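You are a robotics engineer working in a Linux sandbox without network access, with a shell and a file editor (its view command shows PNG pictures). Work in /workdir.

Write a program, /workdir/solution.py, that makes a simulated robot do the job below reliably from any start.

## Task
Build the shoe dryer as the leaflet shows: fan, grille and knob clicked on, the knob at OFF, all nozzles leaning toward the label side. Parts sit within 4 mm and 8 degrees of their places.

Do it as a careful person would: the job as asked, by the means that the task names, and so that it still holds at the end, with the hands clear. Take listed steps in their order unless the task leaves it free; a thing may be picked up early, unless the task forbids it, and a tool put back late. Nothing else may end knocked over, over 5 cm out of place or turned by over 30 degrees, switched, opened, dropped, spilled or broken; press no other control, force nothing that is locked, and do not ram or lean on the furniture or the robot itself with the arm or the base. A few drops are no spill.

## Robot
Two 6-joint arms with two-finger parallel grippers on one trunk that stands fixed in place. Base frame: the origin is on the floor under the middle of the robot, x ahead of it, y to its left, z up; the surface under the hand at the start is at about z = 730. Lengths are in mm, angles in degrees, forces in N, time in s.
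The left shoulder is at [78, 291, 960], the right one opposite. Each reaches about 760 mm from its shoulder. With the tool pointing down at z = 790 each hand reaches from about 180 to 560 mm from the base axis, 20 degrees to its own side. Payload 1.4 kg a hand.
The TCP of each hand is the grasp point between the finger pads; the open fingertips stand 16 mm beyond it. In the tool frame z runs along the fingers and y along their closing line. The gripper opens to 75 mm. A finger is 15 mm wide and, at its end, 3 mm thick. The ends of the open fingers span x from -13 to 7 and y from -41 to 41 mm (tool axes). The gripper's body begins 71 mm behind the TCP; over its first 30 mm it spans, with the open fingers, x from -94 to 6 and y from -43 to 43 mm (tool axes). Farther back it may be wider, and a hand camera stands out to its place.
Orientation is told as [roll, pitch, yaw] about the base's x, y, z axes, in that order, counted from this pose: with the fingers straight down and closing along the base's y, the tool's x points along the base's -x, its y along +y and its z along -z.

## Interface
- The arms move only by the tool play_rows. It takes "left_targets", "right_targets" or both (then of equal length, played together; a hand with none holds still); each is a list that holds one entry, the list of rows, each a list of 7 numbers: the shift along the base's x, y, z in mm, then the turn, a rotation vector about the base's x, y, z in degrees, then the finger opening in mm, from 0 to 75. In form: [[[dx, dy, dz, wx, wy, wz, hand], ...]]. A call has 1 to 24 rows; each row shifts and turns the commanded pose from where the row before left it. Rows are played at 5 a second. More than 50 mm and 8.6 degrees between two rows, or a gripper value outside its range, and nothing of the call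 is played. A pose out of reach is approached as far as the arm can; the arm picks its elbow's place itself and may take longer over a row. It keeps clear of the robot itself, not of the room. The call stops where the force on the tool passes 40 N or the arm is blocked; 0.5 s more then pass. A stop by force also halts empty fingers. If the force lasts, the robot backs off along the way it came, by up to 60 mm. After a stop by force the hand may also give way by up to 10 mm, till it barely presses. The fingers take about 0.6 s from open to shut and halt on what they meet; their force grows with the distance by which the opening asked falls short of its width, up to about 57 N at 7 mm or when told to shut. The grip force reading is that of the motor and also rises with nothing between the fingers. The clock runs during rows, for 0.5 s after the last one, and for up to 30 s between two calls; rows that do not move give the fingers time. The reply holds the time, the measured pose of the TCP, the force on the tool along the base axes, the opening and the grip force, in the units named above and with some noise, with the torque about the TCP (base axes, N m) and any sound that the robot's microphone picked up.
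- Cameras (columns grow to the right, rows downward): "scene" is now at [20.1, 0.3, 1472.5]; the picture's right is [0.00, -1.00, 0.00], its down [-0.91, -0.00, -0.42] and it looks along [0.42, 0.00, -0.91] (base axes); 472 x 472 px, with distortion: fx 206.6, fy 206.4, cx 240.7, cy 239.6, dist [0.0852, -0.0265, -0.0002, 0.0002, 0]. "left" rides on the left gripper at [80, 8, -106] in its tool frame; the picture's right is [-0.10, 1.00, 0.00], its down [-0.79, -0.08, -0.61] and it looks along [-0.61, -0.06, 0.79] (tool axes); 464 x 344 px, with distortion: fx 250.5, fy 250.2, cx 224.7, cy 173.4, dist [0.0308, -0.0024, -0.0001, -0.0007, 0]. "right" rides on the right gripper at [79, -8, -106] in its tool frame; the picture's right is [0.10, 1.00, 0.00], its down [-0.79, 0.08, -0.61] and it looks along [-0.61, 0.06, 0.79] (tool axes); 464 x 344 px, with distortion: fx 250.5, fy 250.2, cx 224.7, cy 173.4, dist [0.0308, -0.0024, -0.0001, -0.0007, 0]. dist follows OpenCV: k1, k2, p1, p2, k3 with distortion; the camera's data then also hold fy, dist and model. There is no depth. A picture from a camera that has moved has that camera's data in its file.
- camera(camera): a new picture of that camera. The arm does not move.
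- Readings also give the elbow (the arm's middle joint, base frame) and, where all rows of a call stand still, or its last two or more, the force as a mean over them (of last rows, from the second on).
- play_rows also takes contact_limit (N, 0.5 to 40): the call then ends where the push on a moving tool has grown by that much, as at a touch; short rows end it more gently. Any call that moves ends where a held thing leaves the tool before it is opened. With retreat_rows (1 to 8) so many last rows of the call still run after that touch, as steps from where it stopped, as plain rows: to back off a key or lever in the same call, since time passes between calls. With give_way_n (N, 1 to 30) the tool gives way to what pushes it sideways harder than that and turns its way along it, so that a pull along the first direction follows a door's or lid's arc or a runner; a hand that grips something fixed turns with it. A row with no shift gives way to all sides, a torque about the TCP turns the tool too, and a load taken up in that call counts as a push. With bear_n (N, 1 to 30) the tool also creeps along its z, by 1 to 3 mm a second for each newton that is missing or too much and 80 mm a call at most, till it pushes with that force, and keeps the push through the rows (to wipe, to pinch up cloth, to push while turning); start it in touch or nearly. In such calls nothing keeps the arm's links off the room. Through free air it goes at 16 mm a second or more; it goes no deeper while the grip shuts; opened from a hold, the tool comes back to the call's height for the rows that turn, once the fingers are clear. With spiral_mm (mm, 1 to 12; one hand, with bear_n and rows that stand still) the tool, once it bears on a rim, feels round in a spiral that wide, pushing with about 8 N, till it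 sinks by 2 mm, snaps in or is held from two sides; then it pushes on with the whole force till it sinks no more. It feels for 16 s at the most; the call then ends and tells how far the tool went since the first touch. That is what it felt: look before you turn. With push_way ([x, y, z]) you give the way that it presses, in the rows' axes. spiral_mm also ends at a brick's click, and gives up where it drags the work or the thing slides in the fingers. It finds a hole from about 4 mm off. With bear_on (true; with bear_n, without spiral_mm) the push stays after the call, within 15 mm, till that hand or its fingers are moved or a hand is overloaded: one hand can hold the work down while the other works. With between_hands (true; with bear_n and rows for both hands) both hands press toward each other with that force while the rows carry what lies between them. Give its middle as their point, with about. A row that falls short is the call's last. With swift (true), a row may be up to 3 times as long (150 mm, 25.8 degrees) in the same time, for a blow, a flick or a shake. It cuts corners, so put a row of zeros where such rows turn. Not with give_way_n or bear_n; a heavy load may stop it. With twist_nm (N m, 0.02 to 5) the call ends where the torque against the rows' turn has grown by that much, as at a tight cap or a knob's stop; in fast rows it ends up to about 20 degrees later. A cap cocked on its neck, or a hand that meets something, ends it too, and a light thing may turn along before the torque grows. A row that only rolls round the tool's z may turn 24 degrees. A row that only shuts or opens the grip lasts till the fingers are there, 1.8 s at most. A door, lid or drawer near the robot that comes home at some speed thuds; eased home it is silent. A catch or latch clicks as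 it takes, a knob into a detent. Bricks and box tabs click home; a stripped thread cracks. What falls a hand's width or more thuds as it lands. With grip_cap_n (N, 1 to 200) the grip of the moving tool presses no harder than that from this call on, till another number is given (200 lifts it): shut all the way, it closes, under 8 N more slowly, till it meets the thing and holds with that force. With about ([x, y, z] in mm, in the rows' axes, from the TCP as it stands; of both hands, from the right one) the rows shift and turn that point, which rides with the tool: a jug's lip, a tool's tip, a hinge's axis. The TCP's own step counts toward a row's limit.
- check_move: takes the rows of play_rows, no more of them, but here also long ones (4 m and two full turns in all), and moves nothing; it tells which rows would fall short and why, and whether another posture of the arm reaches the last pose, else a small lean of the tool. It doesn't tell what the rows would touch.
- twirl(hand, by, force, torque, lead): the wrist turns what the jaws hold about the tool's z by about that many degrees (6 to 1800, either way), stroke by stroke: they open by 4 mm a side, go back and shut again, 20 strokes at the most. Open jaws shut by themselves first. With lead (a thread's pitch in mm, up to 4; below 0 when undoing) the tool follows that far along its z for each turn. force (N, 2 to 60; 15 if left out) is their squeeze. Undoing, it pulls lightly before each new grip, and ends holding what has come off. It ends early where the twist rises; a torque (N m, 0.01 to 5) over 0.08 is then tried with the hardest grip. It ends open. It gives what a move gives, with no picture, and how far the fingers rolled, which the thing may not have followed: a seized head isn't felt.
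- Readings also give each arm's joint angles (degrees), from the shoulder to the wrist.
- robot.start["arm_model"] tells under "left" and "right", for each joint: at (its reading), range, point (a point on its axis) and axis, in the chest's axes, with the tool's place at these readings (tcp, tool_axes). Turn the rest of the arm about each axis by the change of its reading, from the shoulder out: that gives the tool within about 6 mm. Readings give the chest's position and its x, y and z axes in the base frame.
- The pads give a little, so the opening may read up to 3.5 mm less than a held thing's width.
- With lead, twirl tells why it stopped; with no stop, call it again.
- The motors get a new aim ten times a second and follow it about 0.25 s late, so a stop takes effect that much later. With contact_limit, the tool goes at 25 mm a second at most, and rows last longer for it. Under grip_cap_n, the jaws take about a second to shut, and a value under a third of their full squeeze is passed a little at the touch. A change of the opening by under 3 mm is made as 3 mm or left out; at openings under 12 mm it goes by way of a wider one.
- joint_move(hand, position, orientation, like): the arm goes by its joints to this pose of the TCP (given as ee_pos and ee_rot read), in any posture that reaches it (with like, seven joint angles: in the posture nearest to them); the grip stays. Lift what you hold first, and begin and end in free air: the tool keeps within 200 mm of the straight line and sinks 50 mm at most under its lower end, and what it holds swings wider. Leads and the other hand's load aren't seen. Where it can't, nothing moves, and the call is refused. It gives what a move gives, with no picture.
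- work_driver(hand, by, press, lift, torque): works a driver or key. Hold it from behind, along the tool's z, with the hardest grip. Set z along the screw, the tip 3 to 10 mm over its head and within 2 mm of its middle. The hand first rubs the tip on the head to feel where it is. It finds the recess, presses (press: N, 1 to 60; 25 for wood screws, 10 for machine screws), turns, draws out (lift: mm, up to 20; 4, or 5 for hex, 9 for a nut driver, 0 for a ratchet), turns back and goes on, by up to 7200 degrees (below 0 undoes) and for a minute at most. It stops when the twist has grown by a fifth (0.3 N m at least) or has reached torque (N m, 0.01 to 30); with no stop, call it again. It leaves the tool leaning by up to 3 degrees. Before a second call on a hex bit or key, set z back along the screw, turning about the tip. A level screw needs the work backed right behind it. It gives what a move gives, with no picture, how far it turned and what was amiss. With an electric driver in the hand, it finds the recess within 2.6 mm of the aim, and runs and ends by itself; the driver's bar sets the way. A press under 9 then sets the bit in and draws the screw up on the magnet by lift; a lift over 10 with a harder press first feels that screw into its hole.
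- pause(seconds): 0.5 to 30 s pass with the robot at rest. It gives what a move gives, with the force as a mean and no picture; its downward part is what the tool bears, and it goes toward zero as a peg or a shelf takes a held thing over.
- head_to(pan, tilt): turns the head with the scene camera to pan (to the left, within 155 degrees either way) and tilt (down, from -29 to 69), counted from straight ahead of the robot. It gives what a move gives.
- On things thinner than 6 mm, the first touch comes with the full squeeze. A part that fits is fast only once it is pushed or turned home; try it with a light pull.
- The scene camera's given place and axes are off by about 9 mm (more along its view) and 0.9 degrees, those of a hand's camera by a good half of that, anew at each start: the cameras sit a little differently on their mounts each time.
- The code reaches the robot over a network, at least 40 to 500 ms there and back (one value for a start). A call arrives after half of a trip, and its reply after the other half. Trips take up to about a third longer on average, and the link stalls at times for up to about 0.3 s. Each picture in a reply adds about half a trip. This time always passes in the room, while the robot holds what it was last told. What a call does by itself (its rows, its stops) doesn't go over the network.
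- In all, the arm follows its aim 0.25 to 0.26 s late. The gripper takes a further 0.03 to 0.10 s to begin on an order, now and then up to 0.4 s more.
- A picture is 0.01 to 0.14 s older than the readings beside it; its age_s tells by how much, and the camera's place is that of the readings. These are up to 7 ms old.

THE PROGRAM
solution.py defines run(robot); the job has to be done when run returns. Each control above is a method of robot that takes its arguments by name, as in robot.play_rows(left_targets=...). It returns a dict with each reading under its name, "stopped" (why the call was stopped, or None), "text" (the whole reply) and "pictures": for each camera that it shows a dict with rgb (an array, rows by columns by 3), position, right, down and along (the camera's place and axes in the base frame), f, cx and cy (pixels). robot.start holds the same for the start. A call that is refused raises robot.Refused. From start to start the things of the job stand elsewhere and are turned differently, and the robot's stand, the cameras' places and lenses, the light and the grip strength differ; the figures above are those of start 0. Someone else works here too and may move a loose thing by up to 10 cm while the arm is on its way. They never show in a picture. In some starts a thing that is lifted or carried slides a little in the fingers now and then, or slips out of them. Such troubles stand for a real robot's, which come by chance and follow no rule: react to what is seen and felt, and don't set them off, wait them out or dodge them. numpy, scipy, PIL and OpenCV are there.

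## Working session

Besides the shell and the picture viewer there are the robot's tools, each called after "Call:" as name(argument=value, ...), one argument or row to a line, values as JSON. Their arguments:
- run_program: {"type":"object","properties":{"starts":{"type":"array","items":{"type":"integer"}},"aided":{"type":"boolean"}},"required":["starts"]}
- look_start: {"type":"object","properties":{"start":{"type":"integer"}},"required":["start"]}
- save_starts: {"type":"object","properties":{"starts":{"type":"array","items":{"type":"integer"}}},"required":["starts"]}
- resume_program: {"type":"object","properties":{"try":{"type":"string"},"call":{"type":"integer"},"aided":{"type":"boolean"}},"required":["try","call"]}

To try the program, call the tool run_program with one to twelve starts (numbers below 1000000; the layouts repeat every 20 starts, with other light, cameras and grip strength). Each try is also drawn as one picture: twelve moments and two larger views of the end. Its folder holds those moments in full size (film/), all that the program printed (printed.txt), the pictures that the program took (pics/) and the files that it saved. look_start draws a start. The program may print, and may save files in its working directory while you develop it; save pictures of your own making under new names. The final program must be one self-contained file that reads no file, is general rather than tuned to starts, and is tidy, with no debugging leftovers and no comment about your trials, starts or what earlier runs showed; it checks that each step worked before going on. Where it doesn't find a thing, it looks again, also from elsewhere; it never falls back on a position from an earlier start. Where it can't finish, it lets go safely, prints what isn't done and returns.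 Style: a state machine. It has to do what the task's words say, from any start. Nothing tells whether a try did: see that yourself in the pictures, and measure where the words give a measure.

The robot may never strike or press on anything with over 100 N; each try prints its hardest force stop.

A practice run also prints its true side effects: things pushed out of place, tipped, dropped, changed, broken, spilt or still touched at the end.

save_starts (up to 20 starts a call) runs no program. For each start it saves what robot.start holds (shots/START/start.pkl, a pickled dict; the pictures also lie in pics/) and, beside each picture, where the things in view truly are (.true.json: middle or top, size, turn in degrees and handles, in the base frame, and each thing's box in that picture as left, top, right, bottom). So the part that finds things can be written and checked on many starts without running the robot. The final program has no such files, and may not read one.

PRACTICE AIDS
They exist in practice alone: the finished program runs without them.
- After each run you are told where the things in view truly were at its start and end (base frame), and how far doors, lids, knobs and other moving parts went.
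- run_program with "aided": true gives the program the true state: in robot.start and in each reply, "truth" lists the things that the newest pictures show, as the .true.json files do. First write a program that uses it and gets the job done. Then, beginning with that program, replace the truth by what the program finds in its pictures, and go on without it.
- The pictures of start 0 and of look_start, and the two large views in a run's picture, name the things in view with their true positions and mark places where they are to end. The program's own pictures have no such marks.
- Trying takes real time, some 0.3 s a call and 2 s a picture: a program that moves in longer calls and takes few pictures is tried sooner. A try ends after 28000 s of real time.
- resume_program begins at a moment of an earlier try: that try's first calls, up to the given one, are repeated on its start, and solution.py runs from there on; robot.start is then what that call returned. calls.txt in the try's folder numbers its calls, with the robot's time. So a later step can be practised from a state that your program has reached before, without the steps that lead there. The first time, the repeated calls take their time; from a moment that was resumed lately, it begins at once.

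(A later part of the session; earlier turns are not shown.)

```bash
cd /workdir; ls; wc -l src/*.py
```

```text
build.py
dev
pics
runs
shots
solution.py
src
start0
v
  178 src/a_geometry.py
  129 src/b_mesh.py
  123 src/c_fixtures.py
  232 src/d_vision.py
  205 src/e_rig.py
  164 src/f_parts.py
  112 src/g_world.py
  110 src/h_arm.py
   99 src/i_eyes.py
  136 src/j_plan.py
   20 src/z_dev.py
 1508 total
```

```bash
cd /workdir; cat src/a_geometry.py src/b_mesh.py src/c_fixtures.py
```

```text
"""Builds the shoe dryer in the order of its leaflet.

Both arms are first calibrated against their own fingers, the dryer base and the work board. Parts
are found by fitting their shapes to the pictures, regripped on the table where no single grip can
bring them home, lined up by sight and pressed in by feel. Lengths are in mm, angles in degrees.
"""
import collections
import contextlib
import copy
import enum
import functools
import itertools

import cv2
import numpy as np
from scipy import ndimage
from scipy.interpolate import CubicSpline
from scipy.spatial import ConvexHull, Delaunay
from scipy.spatial.transform import Rotation

# ---------------------------------------------------------------- rigid geometry

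UP = np.array([0.0, 0.0, 1.0])


def rotm(vector):
    return Rotation.from_rotvec(np.radians(vector)).as_matrix()


def rotvec(matrix):
    return np.degrees(Rotation.from_matrix(matrix).as_rotvec())


def axis_turn(axis, angle):
    """Rotation matrices about a coordinate axis, for one angle or an array of them."""
    angle = np.radians(angle)
    i, j = (axis + 1) % 3, (axis + 2) % 3
    R = np.zeros(np.shape(angle) + (3, 3))
    R[..., axis, axis] = 1
    R[..., i, i] = R[..., j, j] = np.cos(angle)
    R[..., j, i] = np.sin(angle)
    R[..., i, j] = -R[..., j, i]
    return R


rx, ry, rz = (functools.partial(axis_turn, axis) for axis in range(3))


def pose(R=np.eye(3), p=(0.0, 0.0, 0.0)):
    T = np.zeros(np.broadcast_shapes(np.shape(R)[:-2], np.shape(p)[:-1]) + (4, 4))
    T[..., :3, :3], T[..., :3, 3], T[..., 3, 3] = R, p, 1
    return T


def inv(T):
    R = np.swapaxes(T[..., :3, :3], -1, -2)
    return pose(R, -(R @ T[..., :3, 3:])[..., 0])


def move(T, points):
    """Applies one pose to any array of points, or a stack of poses to a list of points."""
    if T.ndim == 2:
        return np.asarray(points) @ T[:3, :3].T + T[:3, 3]
    return np.asarray(points) @ np.swapaxes(T[..., :3, :3], -1, -2) + T[..., None, :3, 3]


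def shifted(T, by):
    return pose(T[..., :3, :3], T[..., :3, 3] + by)


def twist(x):
    x = np.asarray(x, float)
    return pose(rotm(x[..., 3:]), x[..., :3])


def untwist(T):
    return np.concatenate([T[..., :3, 3], rotvec(T[..., :3, :3])], -1)


def step_between(A, B):
    """Shift and turn, in the outer axes, that take pose A to pose B."""
    turn = rotvec(B[..., :3, :3] @ np.swapaxes(A[..., :3, :3], -1, -2))
    return np.concatenate([B[..., :3, 3] - A[..., :3, 3], turn], -1)


def stepped(T, step):
    step = np.asarray(step, float)
    return pose(rotm(step[..., 3:]) @ T[..., :3, :3], T[..., :3, 3] + step[..., :3])


def norm(v):
    return np.linalg.norm(v, axis=-1)


def unit(v):
    return v / (norm(v)[..., None] + 1e-12)


def dot(a, b):
    return np.einsum("...i,...i->...", a, b)


def angle_between(a, b):
    return np.degrees(np.arccos(np.clip(dot(unit(a), unit(b)), -1, 1)))


def turn_onto(a, b):
    """The shortest rotation that takes direction a to direction b."""
    return rotm(unit(np.cross(a + np.array([1e-6, 2e-6, 0]), b)) * angle_between(a, b))


def heading(v):
    return np.degrees(np.arctan2(v[..., 1], v[..., 0]))


# ---------------------------------------------------------------- arm kinematics
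# Joints: heading, shoulder, elbow, wrist pitch, wrist swing, tool roll.

SIDE = {"left": 1.0, "right": -1.0}
OTHER = {"left": "right", "right": "left"}
TOOL_DOWN = np.diag([-1.0, 1.0, -1.0])
UPPER_ARM = np.array([0.0, 0.0, 264.0])
FOREARM = np.array([245.0, 0.0, 60.0])
WRIST = np.array([0.0, 0.0, -74.0])
TOOL = np.array([44.0, 0.0, 166.3])
JOINT_LOW = np.array([-110.0, -60.0, 38.0, -88.0, -88.0, -118.0])
JOINT_HIGH = np.array([110.0, 118.0, 170.0, 88.0, 88.0, 118.0])


def arm_root(side):
    return np.array([60.0, 300.0 * SIDE[side], 960.0])


def arm_chain(side, q):
    """The tool's pose, the joints' places from shoulder to wrist, and the wrist swing's axis."""
    q = np.moveaxis(np.asarray(q, float), -1, 0)
    plane = rz(q[0])
    shoulder = arm_root(side) + 20 * plane[..., 0]
    elbow = shoulder + plane @ ry(q[1]) @ UPPER_ARM
    pitch = elbow + plane @ ry(q[1] + q[2] - 90) @ FOREARM
    link = plane @ ry(q[1] + q[2] + q[3] - 180)
    swing = pitch + link @ WRIST
    R = link @ rx(q[4]) @ rz(q[5]) @ TOOL_DOWN
    return pose(R, swing + R @ TOOL), (shoulder, elbow, pitch, swing), link[..., 0]


def forward(side, q):
    return arm_chain(side, q)[0]


def inverse(side, T):
    """Joint angles for tool poses; a pose out of reach gives a straight elbow."""
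    R = T[..., :3, :3]
    swing = T[..., :3, 3] - R @ TOOL - arm_root(side)
    plane = heading(swing)
    local = rz(-plane) @ R @ TOOL_DOWN
    pitch = np.degrees(np.arctan2(local[..., 0, 2], local[..., 2, 2]))
    drop = ry(pitch) @ WRIST
    out = np.hypot(swing[..., 0], swing[..., 1]) - 20 - drop[..., 0]
    up = swing[..., 2] - drop[..., 2]
    a, b = UPPER_ARM[2], norm(FOREARM)
    bend = np.arccos(np.clip((out ** 2 + up ** 2 - a * a - b * b) / (2 * a * b), -1, 1))
    shoulder = np.degrees(np.arctan2(out, up) - np.arctan2(b * np.sin(bend), a + b * np.cos(bend)))
    elbow = np.degrees(bend + np.arctan2(FOREARM[2], FOREARM[0]))
    side_tilt = np.degrees(np.arcsin(np.clip(-local[..., 1, 2], -1, 1)))
    roll = np.degrees(np.arctan2(local[..., 1, 0], local[..., 1, 1]))
    wrist = (pitch - shoulder - elbow) % 360 - 180
    return np.stack([plane, shoulder, elbow, wrist, side_tilt, roll], -1)


def joint_room(q):
    """Degrees left to the nearest joint limit."""
    return np.minimum(q - JOINT_LOW, JOINT_HIGH - q).min(-1)


def read_pose(reply, side):
    roll, pitch, yaw = reply[side + "_ee_rot"]
    return pose(rz(yaw) @ ry(pitch) @ rx(roll) @ TOOL_DOWN, reply[side + "_ee_pos"])
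# ---------------------------------------------------------------- meshes


def oval(a, b, z, x=0.0, y=0.0, count=36):
    t = np.arange(count) * 2 * np.pi / count
    return np.c_[x + a * np.cos(t), y + b * np.sin(t), np.full(count, float(z))]


def rounded(a, b, radius, z, x=0.0, y=0.0, count=7):
    t = np.linspace(0, np.pi / 2, count)
    corners = [np.c_[sx * (a - radius) + radius * np.cos(t + k * np.pi / 2),
                     sy * (b - radius) + radius * np.sin(t + k * np.pi / 2)]
               for k, (sx, sy) in enumerate([(1, 1), (-1, 1), (-1, -1), (1, -1)])]
    return np.c_[np.vstack(corners) + [x, y], np.full(4 * count, float(z))]


def box(xs, ys, zs):
    return np.array(list(itertools.product(xs, ys, zs)), float)


def loft(rings):
    """Triangles between successive rings; they face outward where the rings rise."""
    A, B = np.array(rings[:-1]), np.array(rings[1:])
    A1, B1 = np.roll(A, -1, 1), np.roll(B, -1, 1)
    return np.concatenate([np.stack([A, A1, B1], 2), np.stack([A, B1, B], 2)]).reshape(-1, 3, 3)


def solid(rings):
    first, last = (np.broadcast_to(ring.mean(0), ring.shape) for ring in (rings[0], rings[-1]))
    return loft([first, *rings, last])


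def turned(profile):
    return loft([oval(radius, radius, z) for radius, z in profile])


def plate(outer, holes):
    """A level face between a convex outline and convex holes."""
    points = np.vstack([outer, *holes])
    owner = np.concatenate([np.full(len(ring), i) for i, ring in enumerate([outer, *holes])])
    faces = Delaunay(points[:, :2]).simplices
    low, high = owner[faces].min(1), owner[faces].max(1)
    return points[faces[(low == 0) | (low != high)]]


class Mesh:
    """A triangle surface of one colour, which can tell its visible edges."""

    def __init__(self, colour, *patches):
        self.colour = colour
        tris = np.concatenate(patches)
        normals = np.cross(tris[:, 1] - tris[:, 0], tris[:, 2] - tris[:, 0])
        self.keep = norm(normals) > 1e-7
        self.tris, self.normals = tris[self.keep], unit(normals[self.keep])
        corners = self.tris.reshape(-1, 3)
        _, self.first, faces = np.unique(np.round(corners, 4) + 0.0, axis=0, return_index=True, return_inverse=True)
        self.verts = corners[self.first]
        faces = faces.reshape(-1, 3)
        edges = np.sort(np.stack([faces, np.roll(faces, -1, 1)], 2).reshape(-1, 2), 1)
        order = np.lexsort(edges.T)
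        shared = np.flatnonzero((edges[order][1:] == edges[order][:-1]).all(1))
        self.edges = edges[order][shared]
        self.sides = np.c_[order[shared], order[shared + 1]] // 3
        self.sharp = dot(*self.normals[self.sides.T]) < 0.5
        self.centre = (self.verts.min(0) + self.verts.max(0)) / 2
        self.radius = norm(self.verts - self.centre).max()

    def hides(self, eye, points, slack=2.0):
        """Which points lie behind the surface as seen from the eye."""
        rays, to_centre = points - eye, self.centre - eye
        length = norm(rays)
        near = np.flatnonzero(norm(np.cross(rays, to_centre)) < self.radius * length)
        hidden = np.zeros(len(points), bool)
        if len(near):
            tris = self.tris[dot(self.normals, eye - self.tris[:, 0]) > 1e-3] - eye
            dual = np.cross(np.roll(tris, -1, 1), np.roll(tris, -2, 1))
            dual = (dual / dot(dual[:, 0], tris[:, 0])[:, None, None]).astype(np.float32)
            a, b, c = (rays[near].astype(np.float32) @ dual[:, k].T for k in range(3))
            limit = (length / (length - slack))[near, None]
            hidden[near] = ((np.minimum(np.minimum(a, b), c) >= 0) & (a + b + c > limit)).any(1)
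        return hidden

    def outline(self, eye, step):
        """Points on the visible edges, step radians apart; their normals; which are silhouette."""
        front = (dot(self.normals, eye - self.tris[:, 0]) > 0)[self.sides]
        rim = front[:, 0] != front[:, 1]
        chosen = np.flatnonzero(rim | (self.sharp & front.all(1)))
        A, B = self.verts[self.edges[chosen].T]
        across = np.cross(unit(A - eye), unit(B - eye))
        ends = np.cumsum(norm(across))
        marks = np.arange(step / 2, ends[-1], step)
        i = np.searchsorted(ends, marks)
        share = ((ends[i] - marks) / norm(across)[i])[:, None]
        points, normals = A[i] * share + B[i] * (1 - share), unit(across[i])
        normals *= np.sign(dot(normals, self.normals[self.sides[chosen[i]]].sum(1)))[:, None]
        seen = ~self.hides(eye, points + 0.25 * normals)
        self.last = self.edges[chosen[i]][seen], share[seen]  # DEV
        return points[seen], normals[seen], rim[chosen[i]][seen]


class Hull:
    """A convex solid for clearance tests."""

    def __init__(self, points):
        hull = ConvexHull(points)
        self.verts = hull.points[hull.vertices]
        ways = unit(box(*[(-1, 0, 1)] * 3)[np.arange(27) != 13])
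        for normal in hull.equations[:, :3]:
            if (ways @ normal).max() < 0.985:
                ways = np.vstack([ways, normal])
        self.ways = ways.T.astype(np.float32)
        self.extents = (self.verts @ self.ways).max(0).astype(np.float32)

    def distance(self, points):
        return (points.astype(np.float32) @ self.ways - self.extents).max(-1)


def beads(start, end, radius, step):
    """A row of spheres, each as x, y, z and radius."""
    start, end = np.array(start, float), np.array(end, float)
    centres = np.linspace(start, end, int(np.ceil(norm(end - start) / step)) + 1)
    return np.c_[centres, np.full(len(centres), float(radius))]


def bead_sheet(first, last, radius, step):
    """Spheres over the strip between two segments."""
    sides = np.array([first, last], float)
    count = int(np.ceil(norm(sides[1] - sides[0]).max() / step)) + 1
    return np.vstack([beads(a, b, radius, step) for a, b in np.linspace(sides[0], sides[1], count)])
# ---------------------------------------------------------------- the gripper and the fixed things

FULL_OPENING = 75.0
# Sections of a finger: z, front x, back x, inner y at the front, outer y, inner y at the back.
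FINGER_SECTIONS = [(-55, 9.29, -94, 3, 22, 3), (-45.33, 6.53, -75, 1.36, 21.7, 5.82),
                   (-20, 6.38, -36.67, 0.25, 11.32, 1.2), (-10.32, 6.26, -28.85, 0.18, 7.49, 0.65),
                   (16, 6.5, -5.08, 0, 2.59, -0.24)]
FINGER_RINGS = np.array([[[front, inner, z], [front, outer, z], [back, outer, z], [back, rear, z]]
                         for z, front, back, inner, outer, rear in FINGER_SECTIONS])


@functools.lru_cache(maxsize=64)
def finger_mesh(opening):
    finger = solid(FINGER_RINGS + [0, opening / 2, 0])
    return Mesh("dark", finger, (finger * [1, -1, 1])[:, ::-1])


def finger_outline(opening):
    """Selects the part of the fingers' silhouette that their mesh describes well."""
    def select(points, rim):
        x, y, z = points.T
        return rim & (z > -53) & (x > -50) & ((z > -33) | (abs(y) > opening / 2 + 10))
    return select


def gripper_pieces(opening):
    """Convex pieces, in the tool frame, that cover the gripper in its own camera's picture."""
    rings = FINGER_RINGS + [0, opening / 2, 0]
    pieces = [rings[i:i + 2].reshape(-1, 3) * [1, side, 1] for i in range(4) for side in (1, -1)]
    pieces += [box((-100, 11), (side * (opening / 2 - 1), side * (opening / 2 + 26)), (-70, -51)) for side in (1, -1)]
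    return pieces + [box((-100, 10), (-46, 46), (-90, -57)), box((-100, 0), (-45, 45), (-150, -85))]


def gripper_beads():
    """Spheres that cover the gripper, and how far each shifts along y with the opening."""
    rings = FINGER_RINGS[::-1]
    finger = [bead_sheet(rings[0, [k, k + 1]], rings[1, [k, k + 1]], 0.3, 4.5) for k in (-1, 1)]
    finger += [bead_sheet(rings[i, [k, k + 1]], rings[i + 1, [k, k + 1]], 1.0, 8) for i in (1, 2, 3) for k in (-1, 1)]
    finger += [bead_sheet([(3, 19, -62), (-88, 19, -62)], [(3, -20, -62), (-88, -20, -62)], 8.5, 13)]
    finger = np.vstack(finger)
    body = [bead_sheet([(-4, -33, -77), (-95, -33, -77)], [(-4, 33, -77), (-95, 33, -77)], 13, 18),
            beads((-88, -20, -95), (-88, 20, -95), 20, 20), beads((-44, 0, -105), (-44, 0, -185), 36, 20),
            beads((0, 0, -110), (64, 0, -120), 12, 12), beads((85, -8, -115), (85, 8, -115), 22, 16)]
    shifts = np.r_[np.full(len(finger), 0.5), np.full(len(finger), -0.5), np.zeros(sum(map(len, body)))]
    return np.vstack([finger, finger * [1, -1, 1, 1], *body]), shifts


GRIPPER_BEADS, GRIPPER_SHIFTS = gripper_beads()


def gripper_spheres(opening):
    shifts = np.multiply.outer(np.minimum(opening, FULL_OPENING), GRIPPER_SHIFTS)
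    return GRIPPER_BEADS + np.multiply.outer(shifts, [0, 1, 0, 0])


def arm_beads(side, q):
    """Spheres that cover the arm from the shoulder to the wrist's motors."""
    _, (shoulder, elbow, pitch, swing), outward = arm_chain(side, q)
    links = [(shoulder, elbow, 48, 6), (elbow, pitch, 56, 6), (pitch, pitch + 60 * outward, 42, 2),
             (swing + 45 * outward, swing + 80 * outward, 42, 2)]
    centres = np.concatenate([np.linspace(a, b, count, axis=-2) for a, b, _, count in links], -2)
    return centres, np.concatenate([np.full(count, radius) for _, _, radius, count in links])


TRUNK = Hull(box((-90, 162), (-437, 437), (788, 862)))
SHOULDERS = [Hull(np.vstack([oval(62, 62, z, *arm_root(side)[:2], count=12) for z in (860, 990)])) for side in SIDE]
# The robot keeps these corners of the fully opened gripper off its trunk, whatever the opening.
GUARDED = np.vstack([box((10, -95), (-64, 64), (-70, -52)), box((7, -7), (-41, 41), [16])])

# The base's frame lies in the middle of its underside; its label side is -y.
BASE_TOP = 60.0
LARGE_SOCKETS = [(-55.0, 45.0), (55.0, 45.0)]
SMALL_SOCKETS = [(-108.0, -40.0), (108.0, -40.0)]
SOCKET_DEPTH = 20.0
WELL = (-32.0, -38.0)
WELL_RIM = BASE_TOP + 4.8
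KNOB_SHAFT = (44.0, -42.0)


def base_mesh():
    top = rounded(137.2, 82.2, 19.7, BASE_TOP)
    wall = [rounded(140, 85, 22.6, z) for z in (8.5, BASE_TOP - 3.2)]
    floor = BASE_TOP - SOCKET_DEPTH
    holes = [[oval(a - inset, b - inset, z, x, y) for inset, z in ((0, BASE_TOP), (0, floor), (2, floor), (2, floor - 0.1))]
             for a, b, places in ((22.2, 17.2, LARGE_SOCKETS), (17.2, 13.7, SMALL_SOCKETS)) for x, y in places]
    holes.append([oval(r, r, z, *WELL) for r, z in ((25.5, BASE_TOP), (25.5, WELL_RIM), (23, WELL_RIM), (23, 20))])
    shaft = [oval(3, 3, z, *KNOB_SHAFT, count=12) for z in (BASE_TOP, BASE_TOP + 10)]
    foot = solid([rounded(140, 85, 22.6, z) for z in (8.4, 8.5)])
    return Mesh("white", loft(wall + [top]), *map(loft, holes), solid(shaft), foot, plate(top, [h[0] for h in holes]))


# The board's frame lies in the middle of its underside, on the table.
BOARD_SIZE = np.array([420.0, 160.0])
BOARD_TOP = 10.0
BLOCK_TOP = 28.0
BLOCKS = [(side * x, -35.0, a, b) for side in (-1, 1) for x, a, b in ((230.0, 13.8, 10.3), (340.0, 18.9, 13.9))]


def blocks_mesh():
    patches = []
    for x, y, a, b in BLOCKS:
        wall = [rounded(31.8, 25.8, 3, z, x, y, 3) for z in (BOARD_TOP, BLOCK_TOP)]
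        hole = [oval(a * k, b * k, z, x, y, 20) for k, z in ((1, BLOCK_TOP), (1, BOARD_TOP + 1), (0, BOARD_TOP + 1))]
        patches += [solid([wall[0], wall[0] + [0, 0, 0.01]]), loft(wall), loft(hole), plate(wall[1], hole[:1])]
    return Mesh("wood", *patches)


class Fixture:
    """A thing that stays where it is: its meshes for fitting and its solids for keeping clear."""

    def __init__(self, meshes, pieces):
        self.meshes, self.hulls = meshes, [Hull(piece) for piece in pieces]


LEAFLET_SECTION = np.array([(0.0, 0.0), (134.0, 265.0), (193.0, 0.0)])
LEAFLET_CORNERS = np.array([[(x, y, z) for x, z in LEAFLET_SECTION] for y in (-210, 210)], float)
FIXTURES = {
    "base": Fixture([base_mesh()], [np.vstack([rounded(140, 85, 22.6, z) for z in (0, BASE_TOP)])]),
    "board": Fixture([blocks_mesh(), Mesh(None, solid([rounded(419.3, 159.3, 7, z) for z in (0, BOARD_TOP - 0.6)]))],
                     [box((-420, 420), (-160, 160), (-20, BOARD_TOP))]
                     + [box((x - 32, x + 32), (y - 26, y + 26), (0, BLOCK_TOP)) for x, y, _, _ in BLOCKS]),
    "leaflet": Fixture([Mesh("white", solid(list(LEAFLET_CORNERS)))], [LEAFLET_CORNERS.reshape(-1, 3)]),
}
```

```bash
cd /workdir; cat src/d_vision.py src/e_rig.py
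```

```text
# ---------------------------------------------------------------- pictures and shape fitting


def ramp(value, low, high):
    return np.clip((value - low) / (high - low), 0, 1)


class Picture:
    """One camera picture with its lens model, its pose T and the pixels that the robot covers."""

    def __init__(self, camera, data, opening=None):
        self.camera, self.opening = camera, opening
        self.raw = np.asarray(data["rgb"])[..., :3]
        self.image = cv2.GaussianBlur(self.raw.astype(np.float32), (0, 0), 0.7)
        self.height, self.width = self.raw.shape[:2]
        self.focal = np.array([data["f"], data.get("fy", data["f"])], float)
        self.middle = np.array([data["cx"], data["cy"]], float)
        self.lens = np.array(data.get("dist", np.zeros(5)), float)
        u, _, v = np.linalg.svd(np.c_[data["right"], data["down"], data["along"]])
        self.told = self.T = pose(u @ v, data["position"])
        self.blind = np.zeros((self.height, self.width), np.uint8)
        self.tones, self.bright, self.joints = {}, None, None

    def pixel(self, points):
        """Projects points given in the camera's frame."""
        flat = points[..., :2] / np.maximum(points[..., 2:], 1.0)
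        x, y = flat[..., 0], flat[..., 1]
        k1, k2, p1, p2 = self.lens[:4]
        r = np.minimum(x * x + y * y, 2.6)
        gain = 1 + k1 * r + k2 * r * r
        bent = np.stack([x * gain + 2 * p1 * x * y + p2 * (r + 2 * x * x),
                         y * gain + p1 * (r + 2 * y * y) + 2 * p2 * x * y], -1)
        return bent * self.focal + self.middle

    def project(self, points):
        return self.pixel(move(inv(self.T), points))

    def on_level(self, uv, z):
        """Where the rays through pixels meet the level plane at height z."""
        uv = np.asarray(uv, float)
        ray = np.concatenate([(uv - self.middle) / self.focal, np.ones(uv.shape[:-1] + (1,))], -1) * 100
        for _ in range(6):
            ray[..., :2] += (uv - self.pixel(ray)) / self.focal * 90
        ray = ray @ self.T[:3, :3].T
        return self.T[:3, 3] + ray * ((z - self.T[2, 3]) / np.minimum(ray[..., 2:], -1.0))

    @staticmethod
    def sample(image, uv):
        return cv2.remap(image, uv.astype(np.float32), None, cv2.INTER_LINEAR, borderMode=cv2.BORDER_REPLICATE)

    def sees(self, uv, border=2):
        inside = ((uv > border) & (uv < [self.width - 1 - border, self.height - 1 - border])).all(-1)
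        index = np.round(uv * inside[..., None]).astype(int)
        return inside & (self.blind[index[..., 1], index[..., 0]] == 0)

    def cover(self, T, pieces, grow=0):
        """Mask of convex pieces whose frame has the pose T in the camera."""
        mask = np.zeros_like(self.blind)
        for piece in pieces:
            points = move(T, piece)
            points = points[points[:, 2] > 5]
            if len(points) > 2:
                uv = np.clip(self.pixel(points), -4000, 4000)
                cv2.fillConvexPoly(mask, cv2.convexHull(np.round(uv * 8).astype(np.int32)), 1, shift=3)
        return cv2.dilate(mask, np.ones((2 * grow + 1,) * 2, np.uint8)) if grow else mask

    def cover_beads(self, centres, radii):
        """Mask of spheres in the room."""
        mask, centres = np.zeros_like(self.blind), move(inv(self.T), centres)
        for centre, radius in zip(centres, radii):
            if centre[2] > radius / 2 and norm(centre[:2]) < 1.7 * centre[2] + 2 * radius:
                rim = unit(oval(1, 1, 0, count=12) @ turn_onto(UP, centre).T) * radius + centre
                mask |= self.cover(np.eye(4), [rim])
        return mask

    def white_at(self, points):
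        """The colour of the brighter pixels among those that show these points."""
        uv = self.project(points)
        colours = self.sample(self.image, uv[None])[0][self.sees(uv)]
        return np.median(colours[colours[:, 1] >= np.percentile(colours[:, 1], 60)], 0)

    def shade(self, white):
        """Works out how much each pixel is like each colour of the job."""
        light = np.log((self.image + 4) / (white + 4)).astype(np.float32)
        red, blue = light[..., 0] - light[..., 1], light[..., 2] - light[..., 1]
        bright, warm = np.exp(light[..., 1]), red - blue
        neutral, orange = ramp(warm, 0.25, 0.08) * ramp(warm, -0.55, -0.3), ramp(red, 0.36, 0.56)
        self.bright = bright
        self.tones = {"white": neutral * ramp(bright, 0.45, 0.75), "dark": neutral * ramp(bright, 0.95, 0.65),
                      "orange": orange, "blue": ramp(warm, -0.3, -0.7),
                      "wood": ramp(-blue - red, -0.02, 0.1) * ramp(warm, 0.2, 0.35) * (1 - orange)}

    def find_edges(self, uv, normals, rim, reach, colour):
        """Offset along each normal to the likeliest edge, and that edge's strength."""
        offsets = np.arange(-np.ceil(reach) - 2, np.ceil(reach) + 2.1, 0.5)
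        line = uv[:, None] + normals[:, None] * offsets[:, None]
        along = (normals[:, ::-1] * [1, -1])[:, None]
        colours = sum(self.sample(self.image, line + k * along) for k in (-1, 0, 1)) / 3
        slope = norm(colours[:, 2:] - colours[:, :-2])
        before, here, after = slope[:, 2:-4], slope[:, 3:-3], slope[:, 4:-2]
        offsets = offsets[4:-4]
        score = (here >= before) & (here > after) & self.sees(line[:, 4:-4])
        score = score * np.sqrt(here) * np.exp(-0.5 * (offsets / (0.6 * reach)) ** 2)
        fitting = np.ones_like(score)
        if colour in self.tones:
            tone = self.sample(self.tones[colour], line)
            fitting = np.where(rim[:, None], ramp(tone[:, :-8] - tone[:, 8:], -0.1, 0.3), 1)
        rows, best = np.arange(len(uv)), (score * fitting).argmax(1)
        before, here, after = before[rows, best], here[rows, best], after[rows, best]
        offset = offsets[best] + 0.25 * (before - after) / np.minimum(before - 2 * here + after, -1e-3)
        return offset, here * fitting[rows, best] * (score[rows, best] > 0)


class Match:
    """The edges of meshes, posed at T in a picture's camera, paired with edges of the picture."""

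    def __init__(self, picture, meshes, T, reach, others=(), select=None, spacing=3.0):
        self.picture = picture
        eye, rows = inv(T)[:3, 3], []
        for mesh in meshes:
            points, normals, rim = mesh.outline(eye, spacing / picture.focal[0])
            in_camera = move(T, points)
            uv = picture.pixel(in_camera)
            use = picture.sees(uv) & (in_camera[:, 2] > 20)
            if select is not None:
                use &= select(points, rim)
            for other, place in [*others, *((m, T) for m in meshes if m is not mesh)]:
                back = inv(place)
                use[use] = ~other.hides(back[:3, 3], move(back, in_camera[use]))
            self.last = mesh.last[0][use], mesh.last[1][use]  # DEV
            if use.any():
                uv, rim = uv[use], rim[use]
                across = unit(picture.pixel(move(T, points[use] + 0.3 * normals[use])) - uv)
                offset, strength = picture.find_edges(uv, across, rim, reach, mesh.colour)
                rows.append(np.c_[points[use], across, uv + across * offset[:, None], ramp(strength, 3, 13), rim])
        table = np.vstack(rows) if rows else np.zeros((0, 9))
        self.points, self.across, self.found = table[:, :3], table[:, 3:5], table[:, 5:7]
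        self.weight, self.rim = table[:, 7], table[:, 8] > 0

    def miss(self, T):
        return dot(self.across, self.picture.pixel(move(T, self.points)) - self.found)

    def slopes(self, T):
        """How each miss changes with a small twist of the meshes' frame."""
        points = move(T, self.points)
        pull = self.across * self.picture.focal / points[:, 2:]
        pull = np.c_[pull, -dot(pull, points[:, :2]) / points[:, 2]] @ T[:3, :3]
        return np.c_[pull, np.radians(np.cross(self.points, pull))]

    def hits(self, T, within=1.0):
        """How well each silhouette point lies on an edge of the picture."""
        return (ramp(self.weight, 0, 0.3) * (abs(self.miss(T)) < within))[self.rim]


class Fit:
    """Refines the pose of meshes against the edges of one or more views.

    A view is (picture, pose of the outer frame in its camera, other meshes posed in that camera,
    slack), where slack is how far that camera's place may be off. The doubt is a covariance of
    twists of the meshes' own frame about the prior pose.
    """

    def __init__(self, views, meshes, start, doubt, reaches, prior=None, select=None):
        self.T, prior = start, start if prior is None else prior
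        stiffness = np.linalg.inv(doubt)
        slips = np.zeros((len(views), 3))
        for reach in reaches:
            matches = [Match(picture, meshes, shifted(frame @ self.T, slip), reach, others, select)
                       for (picture, frame, others, _), slip in zip(views, slips)]
            for sharpen in (3, 5, 8):
                self._improve(views, matches, slips, max(0.4, reach / sharpen), prior, stiffness)
        self.hits = [match.hits(shifted(view[1] @ self.T, slip)) for view, match, slip in zip(views, matches, slips)]
        self.count = sum(map(len, self.hits))
        self.quality = sum(map(np.sum, self.hits)) / max(self.count, 1)
        self.doubt = np.linalg.inv(self.information + stiffness)

    def _improve(self, views, matches, slips, sigma, prior, stiffness):
        self.information, gradient, couplings = np.zeros((6, 6)), np.zeros(6), []
        for (_, frame, _, slack), match, slip in zip(views, matches, slips):
            T = shifted(frame @ self.T, slip)
            miss, slopes = match.miss(T), match.slopes(T)
            weight = match.weight / (1 + (miss / sigma) ** 2) ** 1.5 / (2 * sigma) ** 2
            slopes = np.c_[slopes, slopes[:, :3] @ T[:3, :3].T]
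            H, g = slopes.T @ (slopes * weight[:, None]), slopes.T @ (weight * miss)
            give = np.linalg.inv(H[6:, 6:] + np.eye(3) / slack ** 2)
            own = give @ (g[6:] + slip / slack ** 2)
            self.information += H[:6, :6] - H[:6, 6:] @ give @ H[6:, :6]
            gradient += g[:6] - H[:6, 6:] @ own
            couplings.append((own, give @ H[6:, :6]))
        step = -np.linalg.solve(self.information + stiffness, gradient + stiffness @ untwist(inv(prior) @ self.T))
        self.T = self.T @ twist(step)
        for slip, (own, coupling) in zip(slips, couplings):
            slip -= own + coupling @ step


def spread(*sigmas):
    return np.diag(np.array(sigmas, float) ** 2)


def spread_about(point, *sigmas):
    """Covariance of twists whose turns go about a point."""
    lever = np.eye(6)
    lever[:3, 3:] = np.radians(np.cross(point, np.eye(3)).T)
    return lever @ spread(*sigmas) @ lever.T


def outline_scores(picture, meshes, T, poses, blur=2.5):
    """For poses near T: how steeply each mesh's colour falls off across its silhouette."""
    scores = []
    for mesh in meshes:
        points, normals, rim = mesh.outline(inv(T)[:3, 3], 7 / picture.focal[0])
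        use = rim & (move(T, points)[:, 2] > 20)
        points, normals = points[use], normals[use]
        if len(points):
            across = unit(picture.pixel(move(T, points + 0.3 * normals)) - picture.pixel(move(T, points)))
            tone = cv2.GaussianBlur(picture.tones[mesh.colour], (0, 0), blur)
            slope = np.dstack([cv2.Sobel(tone, cv2.CV_32F, 1, 0), cv2.Sobel(tone, cv2.CV_32F, 0, 1)]) * blur / 8
            slope[picture.blind > 0] = 0
            found = cv2.remap(slope, picture.pixel(move(poses, points)).astype(np.float32), None, cv2.INTER_LINEAR)
            scores.append(np.tanh(-dot(found, across) / 0.12).sum(1))
    return sum(scores, np.zeros(len(poses)))


def search_pose(picture, meshes, T, doubt, rng, rounds=3, count=1500):
    """The pose about T, within the doubt, whose silhouette suits the picture best."""
    best, scale = np.zeros((1, 6)), 1.0
    for _ in range(rounds):
        noise = rng.multivariate_normal(np.zeros(6), doubt, count, method="eigh")
        tries = np.vstack([best, best[rng.integers(len(best), size=count)] + scale * noise])
        scores = outline_scores(picture, meshes, T, T @ twist(tries), 1.5 + 2.5 * scale)
        best, scale = tries[np.argsort(-scores)[:12]], scale * 0.4
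    return T @ twist(best[0])
# ---------------------------------------------------------------- calibration

TABLE_LEVEL = 730.0
MIDDLE_POSTURE = np.array([0.0, 30.0, 80.0, 70.0, 0.0, 0.0])
WANDER = np.array([0.08, 0.08, 0.12, 0.17, 0.17, 0.17])


def gravity_levers(side, q):
    """The hand's lever arms about the shoulder, the elbow and the two wrist joints, near 1 in size."""
    T, places, swing_axis = arm_chain(side, q)
    middle = T[..., :3, 3] - T[..., :3, :3] @ [40, 0, 100]
    axes = [rz(q[..., 0])[..., 1]] * 3 + [swing_axis]
    return np.stack([-np.cross(axis, middle - place)[..., 2] / scale
                     for axis, place, scale in zip(axes, places, (400, 300, 100, 70))], -1)


class Rig:
    """A Kalman filter for the arms' errors, the scene camera's error and the fixtures' places.

    Each arm has joint offsets, sag gains, play in the wrist, a twist of its root, a twist of its
    hand, and further joint offsets that wander with the posture.
    """

    SIZE = 76
    ARM = {"left": slice(0, 30), "right": slice(30, 60)}
    SCENE = slice(60, 66)
    LEVEL = 66
    PLACE = {"base": slice(67, 70), "board": slice(70, 73), "leaflet": slice(73, 76)}
    ARM_GUESS = np.r_[np.zeros(6), 0.5, 0, 0.4, 0.2, 0.12, 0.12, 0, 0, 0, 0, -0.8, 0, np.zeros(12)]
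    ARM_DOUBT = np.r_[0.7, 0.7, 0.9, 2.5, 2.5, 2.5, 0.3, 0.4, 0.4, 0.4, 0.1, 0.1,
                      4, 3, 4, 0.35, 0.6, 0.1, 1, 1, 1, 0.2, 0.2, 0.1, WANDER]
    PLACE_DOUBT = np.array([14.0, 14.0, 3.0])

    def __init__(self, start):
        self.state = np.r_[self.ARM_GUESS, self.ARM_GUESS, np.zeros(6), TABLE_LEVEL, np.tile([3000.0, 0, 0], 3)]
        self.doubt = spread(*self.ARM_DOUBT, *self.ARM_DOUBT, 5, 5, 10, 0.6, 0.6, 0.6, 1.5, *np.tile(self.PLACE_DOUBT, 3))
        self.last_joints = {side: np.full(6, 1e3) for side in SIDE}
        self.told_mount = {side: inv(read_pose(start, side)) @ Picture(side, start["pictures"][side]).told for side in SIDE}
        self.mount = dict(self.told_mount)

    def put(self, name, place):
        """Sets a fixture's x, y and heading anew, with the doubt of a rough search."""
        where = self.PLACE[name]
        self.state[where] = place
        self.doubt[where, :] = self.doubt[:, where] = 0
        self.doubt[where, where] = spread(*self.PLACE_DOUBT)

    @property
    def level(self):
        return self.state[self.LEVEL]

    def place(self, name, state=None):
        state = self.state if state is None else state
        x, y, turn = np.moveaxis(state[..., self.PLACE[name]], -1, 0)
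        return pose(rz(turn), np.stack([x, y, state[..., self.LEVEL] + BOARD_TOP * (name == "base")], -1))

    def _memory(self, side, q):
        return np.exp(-norm((q - self.last_joints[side]) * [1, 1, 1, 0.5, 0.4, 0.3]) / 25)

    def _ends(self, side, arm):
        """The twists before and after the chain of joints. In a middle posture the offsets hardly shift the tool."""
        shift = forward(side, MIDDLE_POSTURE + arm[..., :6])[..., :3, 3] - forward(side, MIDDLE_POSTURE)[:3, 3]
        root = pose(p=arm_root(side))
        return shifted(root @ twist(arm[..., 12:18]) @ inv(root), -shift), twist(arm[..., 18:24])

    def _give(self, side, q, arm):
        """The joints' errors that depend on the posture."""
        levers = gravity_levers(side, q + arm[..., :6])
        give = arm[..., 24:] * self._memory(side, q)[..., None]
        give[..., 1:5] += arm[..., 6:10] * levers
        give[..., 3:5] += arm[..., 10:12] * np.tanh(8 * levers[..., 2:])
        return give

    def tool(self, side, q, state=None):
        """The tool's true pose at these joint readings."""
        arm = (self.state if state is None else state)[..., self.ARM[side]]
        root, hand = self._ends(side, arm)
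        return root @ forward(side, q + arm[..., :6] + self._give(side, q, arm)) @ hand

    def aim(self, side, T, rough=False):
        """The joint readings at which the tool truly has the pose T."""
        arm = self.state[self.ARM[side]]
        root, hand = self._ends(side, arm)
        q = inverse(side, inv(root) @ T @ inv(hand)) - arm[:6]
        return q if rough else q - self._give(side, q - self._give(side, q, arm), arm)

    def reach(self, side, T):
        """Rough joint readings for tool poses, and the degrees left to a limit, as read or truly."""
        q = self.aim(side, T, rough=True)
        return q, np.minimum(joint_room(q), joint_room(q + self.state[self.ARM[side]][:6]))

    def links(self, side, q):
        """Spheres round the arm's links at these joint readings."""
        arm = self.state[self.ARM[side]]
        centres, radii = arm_beads(side, q + arm[:6])
        return move(self._ends(side, arm)[0], centres), radii

    def camera(self, picture, state=None):
        state = self.state if state is None else state
        if picture.camera == "scene":
            return picture.told @ twist(state[..., self.SCENE])
        return self.tool(picture.camera, picture.joints, state) @ self.mount[picture.camera]

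    def fit_mount(self, side, pictures, rng=None):
        """Finds where a hand's camera sits from the fingers in its pictures; with rng, from scratch."""
        opening = round(float(np.median([picture.opening for picture in pictures])), 1)
        fingers, bare = [finger_mesh(opening)], [copy.copy(picture) for picture in pictures]
        for picture in bare:
            picture.blind = np.zeros_like(picture.blind)
        told, doubt = inv(self.told_mount[side]), spread(6, 4, 7, 0.4, 0.4, 0.4)
        start = search_pose(bare[0], fingers, told, doubt, rng) if rng else inv(self.mount[side])
        fit = Fit([(picture, np.eye(4), (), 0.03) for picture in bare], fingers, start, doubt,
                  (6, 4, 3, 2), told, finger_outline(opening))
        if fit.quality > 0.5:
            self.mount[side] = inv(fit.T)
        return fit.quality > 0.5

    def drift(self, picture):
        """Lets the wandering offsets fade as the arm has moved to this picture's posture."""
        if picture.camera in SIDE:
            where = slice(self.ARM[picture.camera].stop - 6, self.ARM[picture.camera].stop)
            kept = min(self._memory(picture.camera, picture.joints), 0.97)
            self.state[where] *= kept
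            self.doubt[where, :] *= kept
            self.doubt[:, where] *= kept
            self.doubt[where, where] += (1 - kept ** 2) * spread(*WANDER)
            self.last_joints[picture.camera] = picture.joints

    def observe(self, picture, name, others, rng):
        """Learns from a fixture in a picture. Tells whether it was where expected, or None if out of view."""
        states = self.state + np.vstack([np.zeros(self.SIZE), 0.01 * np.eye(self.SIZE)])
        seen = inv(self.camera(picture, states)) @ self.place(name, states)
        slopes = untwist(inv(seen[0]) @ seen[1:]).T / 0.01
        coarse = 3 if picture.camera == "scene" or name == "leaflet" else 1
        meshes, T = FIXTURES[name].meshes, seen[0]
        sample = Match(picture, meshes[:1], T, 2, others, spacing=6)
        if len(sample.points) < 20:
            return None
        noise = spread_about(sample.points.mean(0), *coarse * np.array([0.3, 0.3, 0.4, 0.1, 0.1, 0.07]))
        doubt = slopes @ self.doubt @ slopes.T + noise
        pull = sample.slopes(T)
        blur = np.sqrt(np.percentile(dot(pull @ doubt, pull), 90))
        start = search_pose(picture, meshes[:1], T, 2 * doubt, rng) if blur > 1.5 else T
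        fit = Fit([(picture, np.eye(4), others, 0.01)], meshes, start, doubt, (6, 4, 3, 2, 2), T)
        change = untwist(inv(T) @ fit.T)
        surprise = change @ np.linalg.solve(doubt, change)
        self.note = name, fit.count, *np.round([fit.quality, surprise, blur], 2).tolist()  # DEV
        if fit.count < 30:
            return None
        if fit.quality < 0.45 or surprise > 45:
            return False
        gain = self.doubt @ slopes.T @ np.linalg.inv(doubt)
        self.state += gain @ change
        self.doubt -= gain @ (doubt - fit.doubt) @ gain.T
        self.doubt = (self.doubt + self.doubt.T) / 2
        return True


# ---------------------------------------------------------------- the table seen from above

PLAN_STEP = 4.0
PLAN_X = np.arange(100, 1000, PLAN_STEP)
PLAN_Y = np.arange(-760, 760, PLAN_STEP)


def plan_points(z):
    x, y = np.meshgrid(PLAN_X, PLAN_Y, indexing="ij")
    return np.dstack([x, y, z + 0 * x])


def search_plan(picture, tone, z, patches, turns):
    """Place and heading at which weighted level polygons suit a tone of the picture best."""
    uv = picture.project(plan_points(z))
    plan = ((picture.sample(tone, uv) - 0.5) * picture.sees(uv)).astype(np.float32)
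    half = int(max(norm(polygon[:, :2]).max() for polygon, _ in patches) / PLAN_STEP) + 1
    best = (-np.inf,)
    for turn in turns:
        pattern = np.zeros((2 * half + 1,) * 2, np.float32)
        for polygon, weight in patches:
            corners = (polygon @ rz(turn).T)[:, 1::-1] / PLAN_STEP + half
            cv2.fillConvexPoly(pattern, np.round(corners * 8).astype(np.int32), weight, shift=3)
        _, score, _, (column, row) = cv2.minMaxLoc(cv2.filter2D(plan, -1, pattern, borderType=cv2.BORDER_CONSTANT))
        best = max(best, (score, PLAN_X[row], PLAN_Y[column], turn))
    return np.array(best[1:])


def search_base(picture, level):
    holes = [(oval(20, 15, 0, *at), -5) for at in LARGE_SOCKETS] + [(oval(15, 12, 0, *at), -5) for at in SMALL_SOCKETS]
    patches = [(rounded(172, 117, 40, 0), -1.5), (rounded(144, 89, 23, 0), 0), (rounded(136, 81, 20, 0), 1),
               (oval(21, 21, 0, *WELL), -2), *holes]
    whiteness = picture.tones["white"] * ramp(picture.bright, 0.6, 0.9)
    return search_plan(picture, whiteness, level + BOARD_TOP + BASE_TOP, patches, np.arange(-180, 180, 3))


def search_board(picture, level):
    patches = [(rounded(450, 190, 5, 0), 1), (rounded(420, 160, 5, 0), -1), (rounded(390, 130, 5, 0), 0)]
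    patches += [(rounded(32, 26, 3, 0, x, y), 2) for x, y, _, _ in BLOCKS]
    wood = 0.5 + (picture.tones["wood"] - 0.5) * (1 - picture.tones["white"]) * (1 - picture.tones["dark"])
    return search_plan(picture, wood, level + BOARD_TOP + 4, patches, np.r_[-110:-69:2, 70:111:2])


def search_leaflet(picture, level):
    patches = [(rounded(50, 245, 2, 0, 15), -1.5), (rounded(35, 212, 2, 0, 35), 1)]
    paper = 0.5 + (picture.tones["white"] - picture.tones["wood"]) / 2
    return search_plan(picture, paper, level, patches, np.arange(-24, 25, 2))
```

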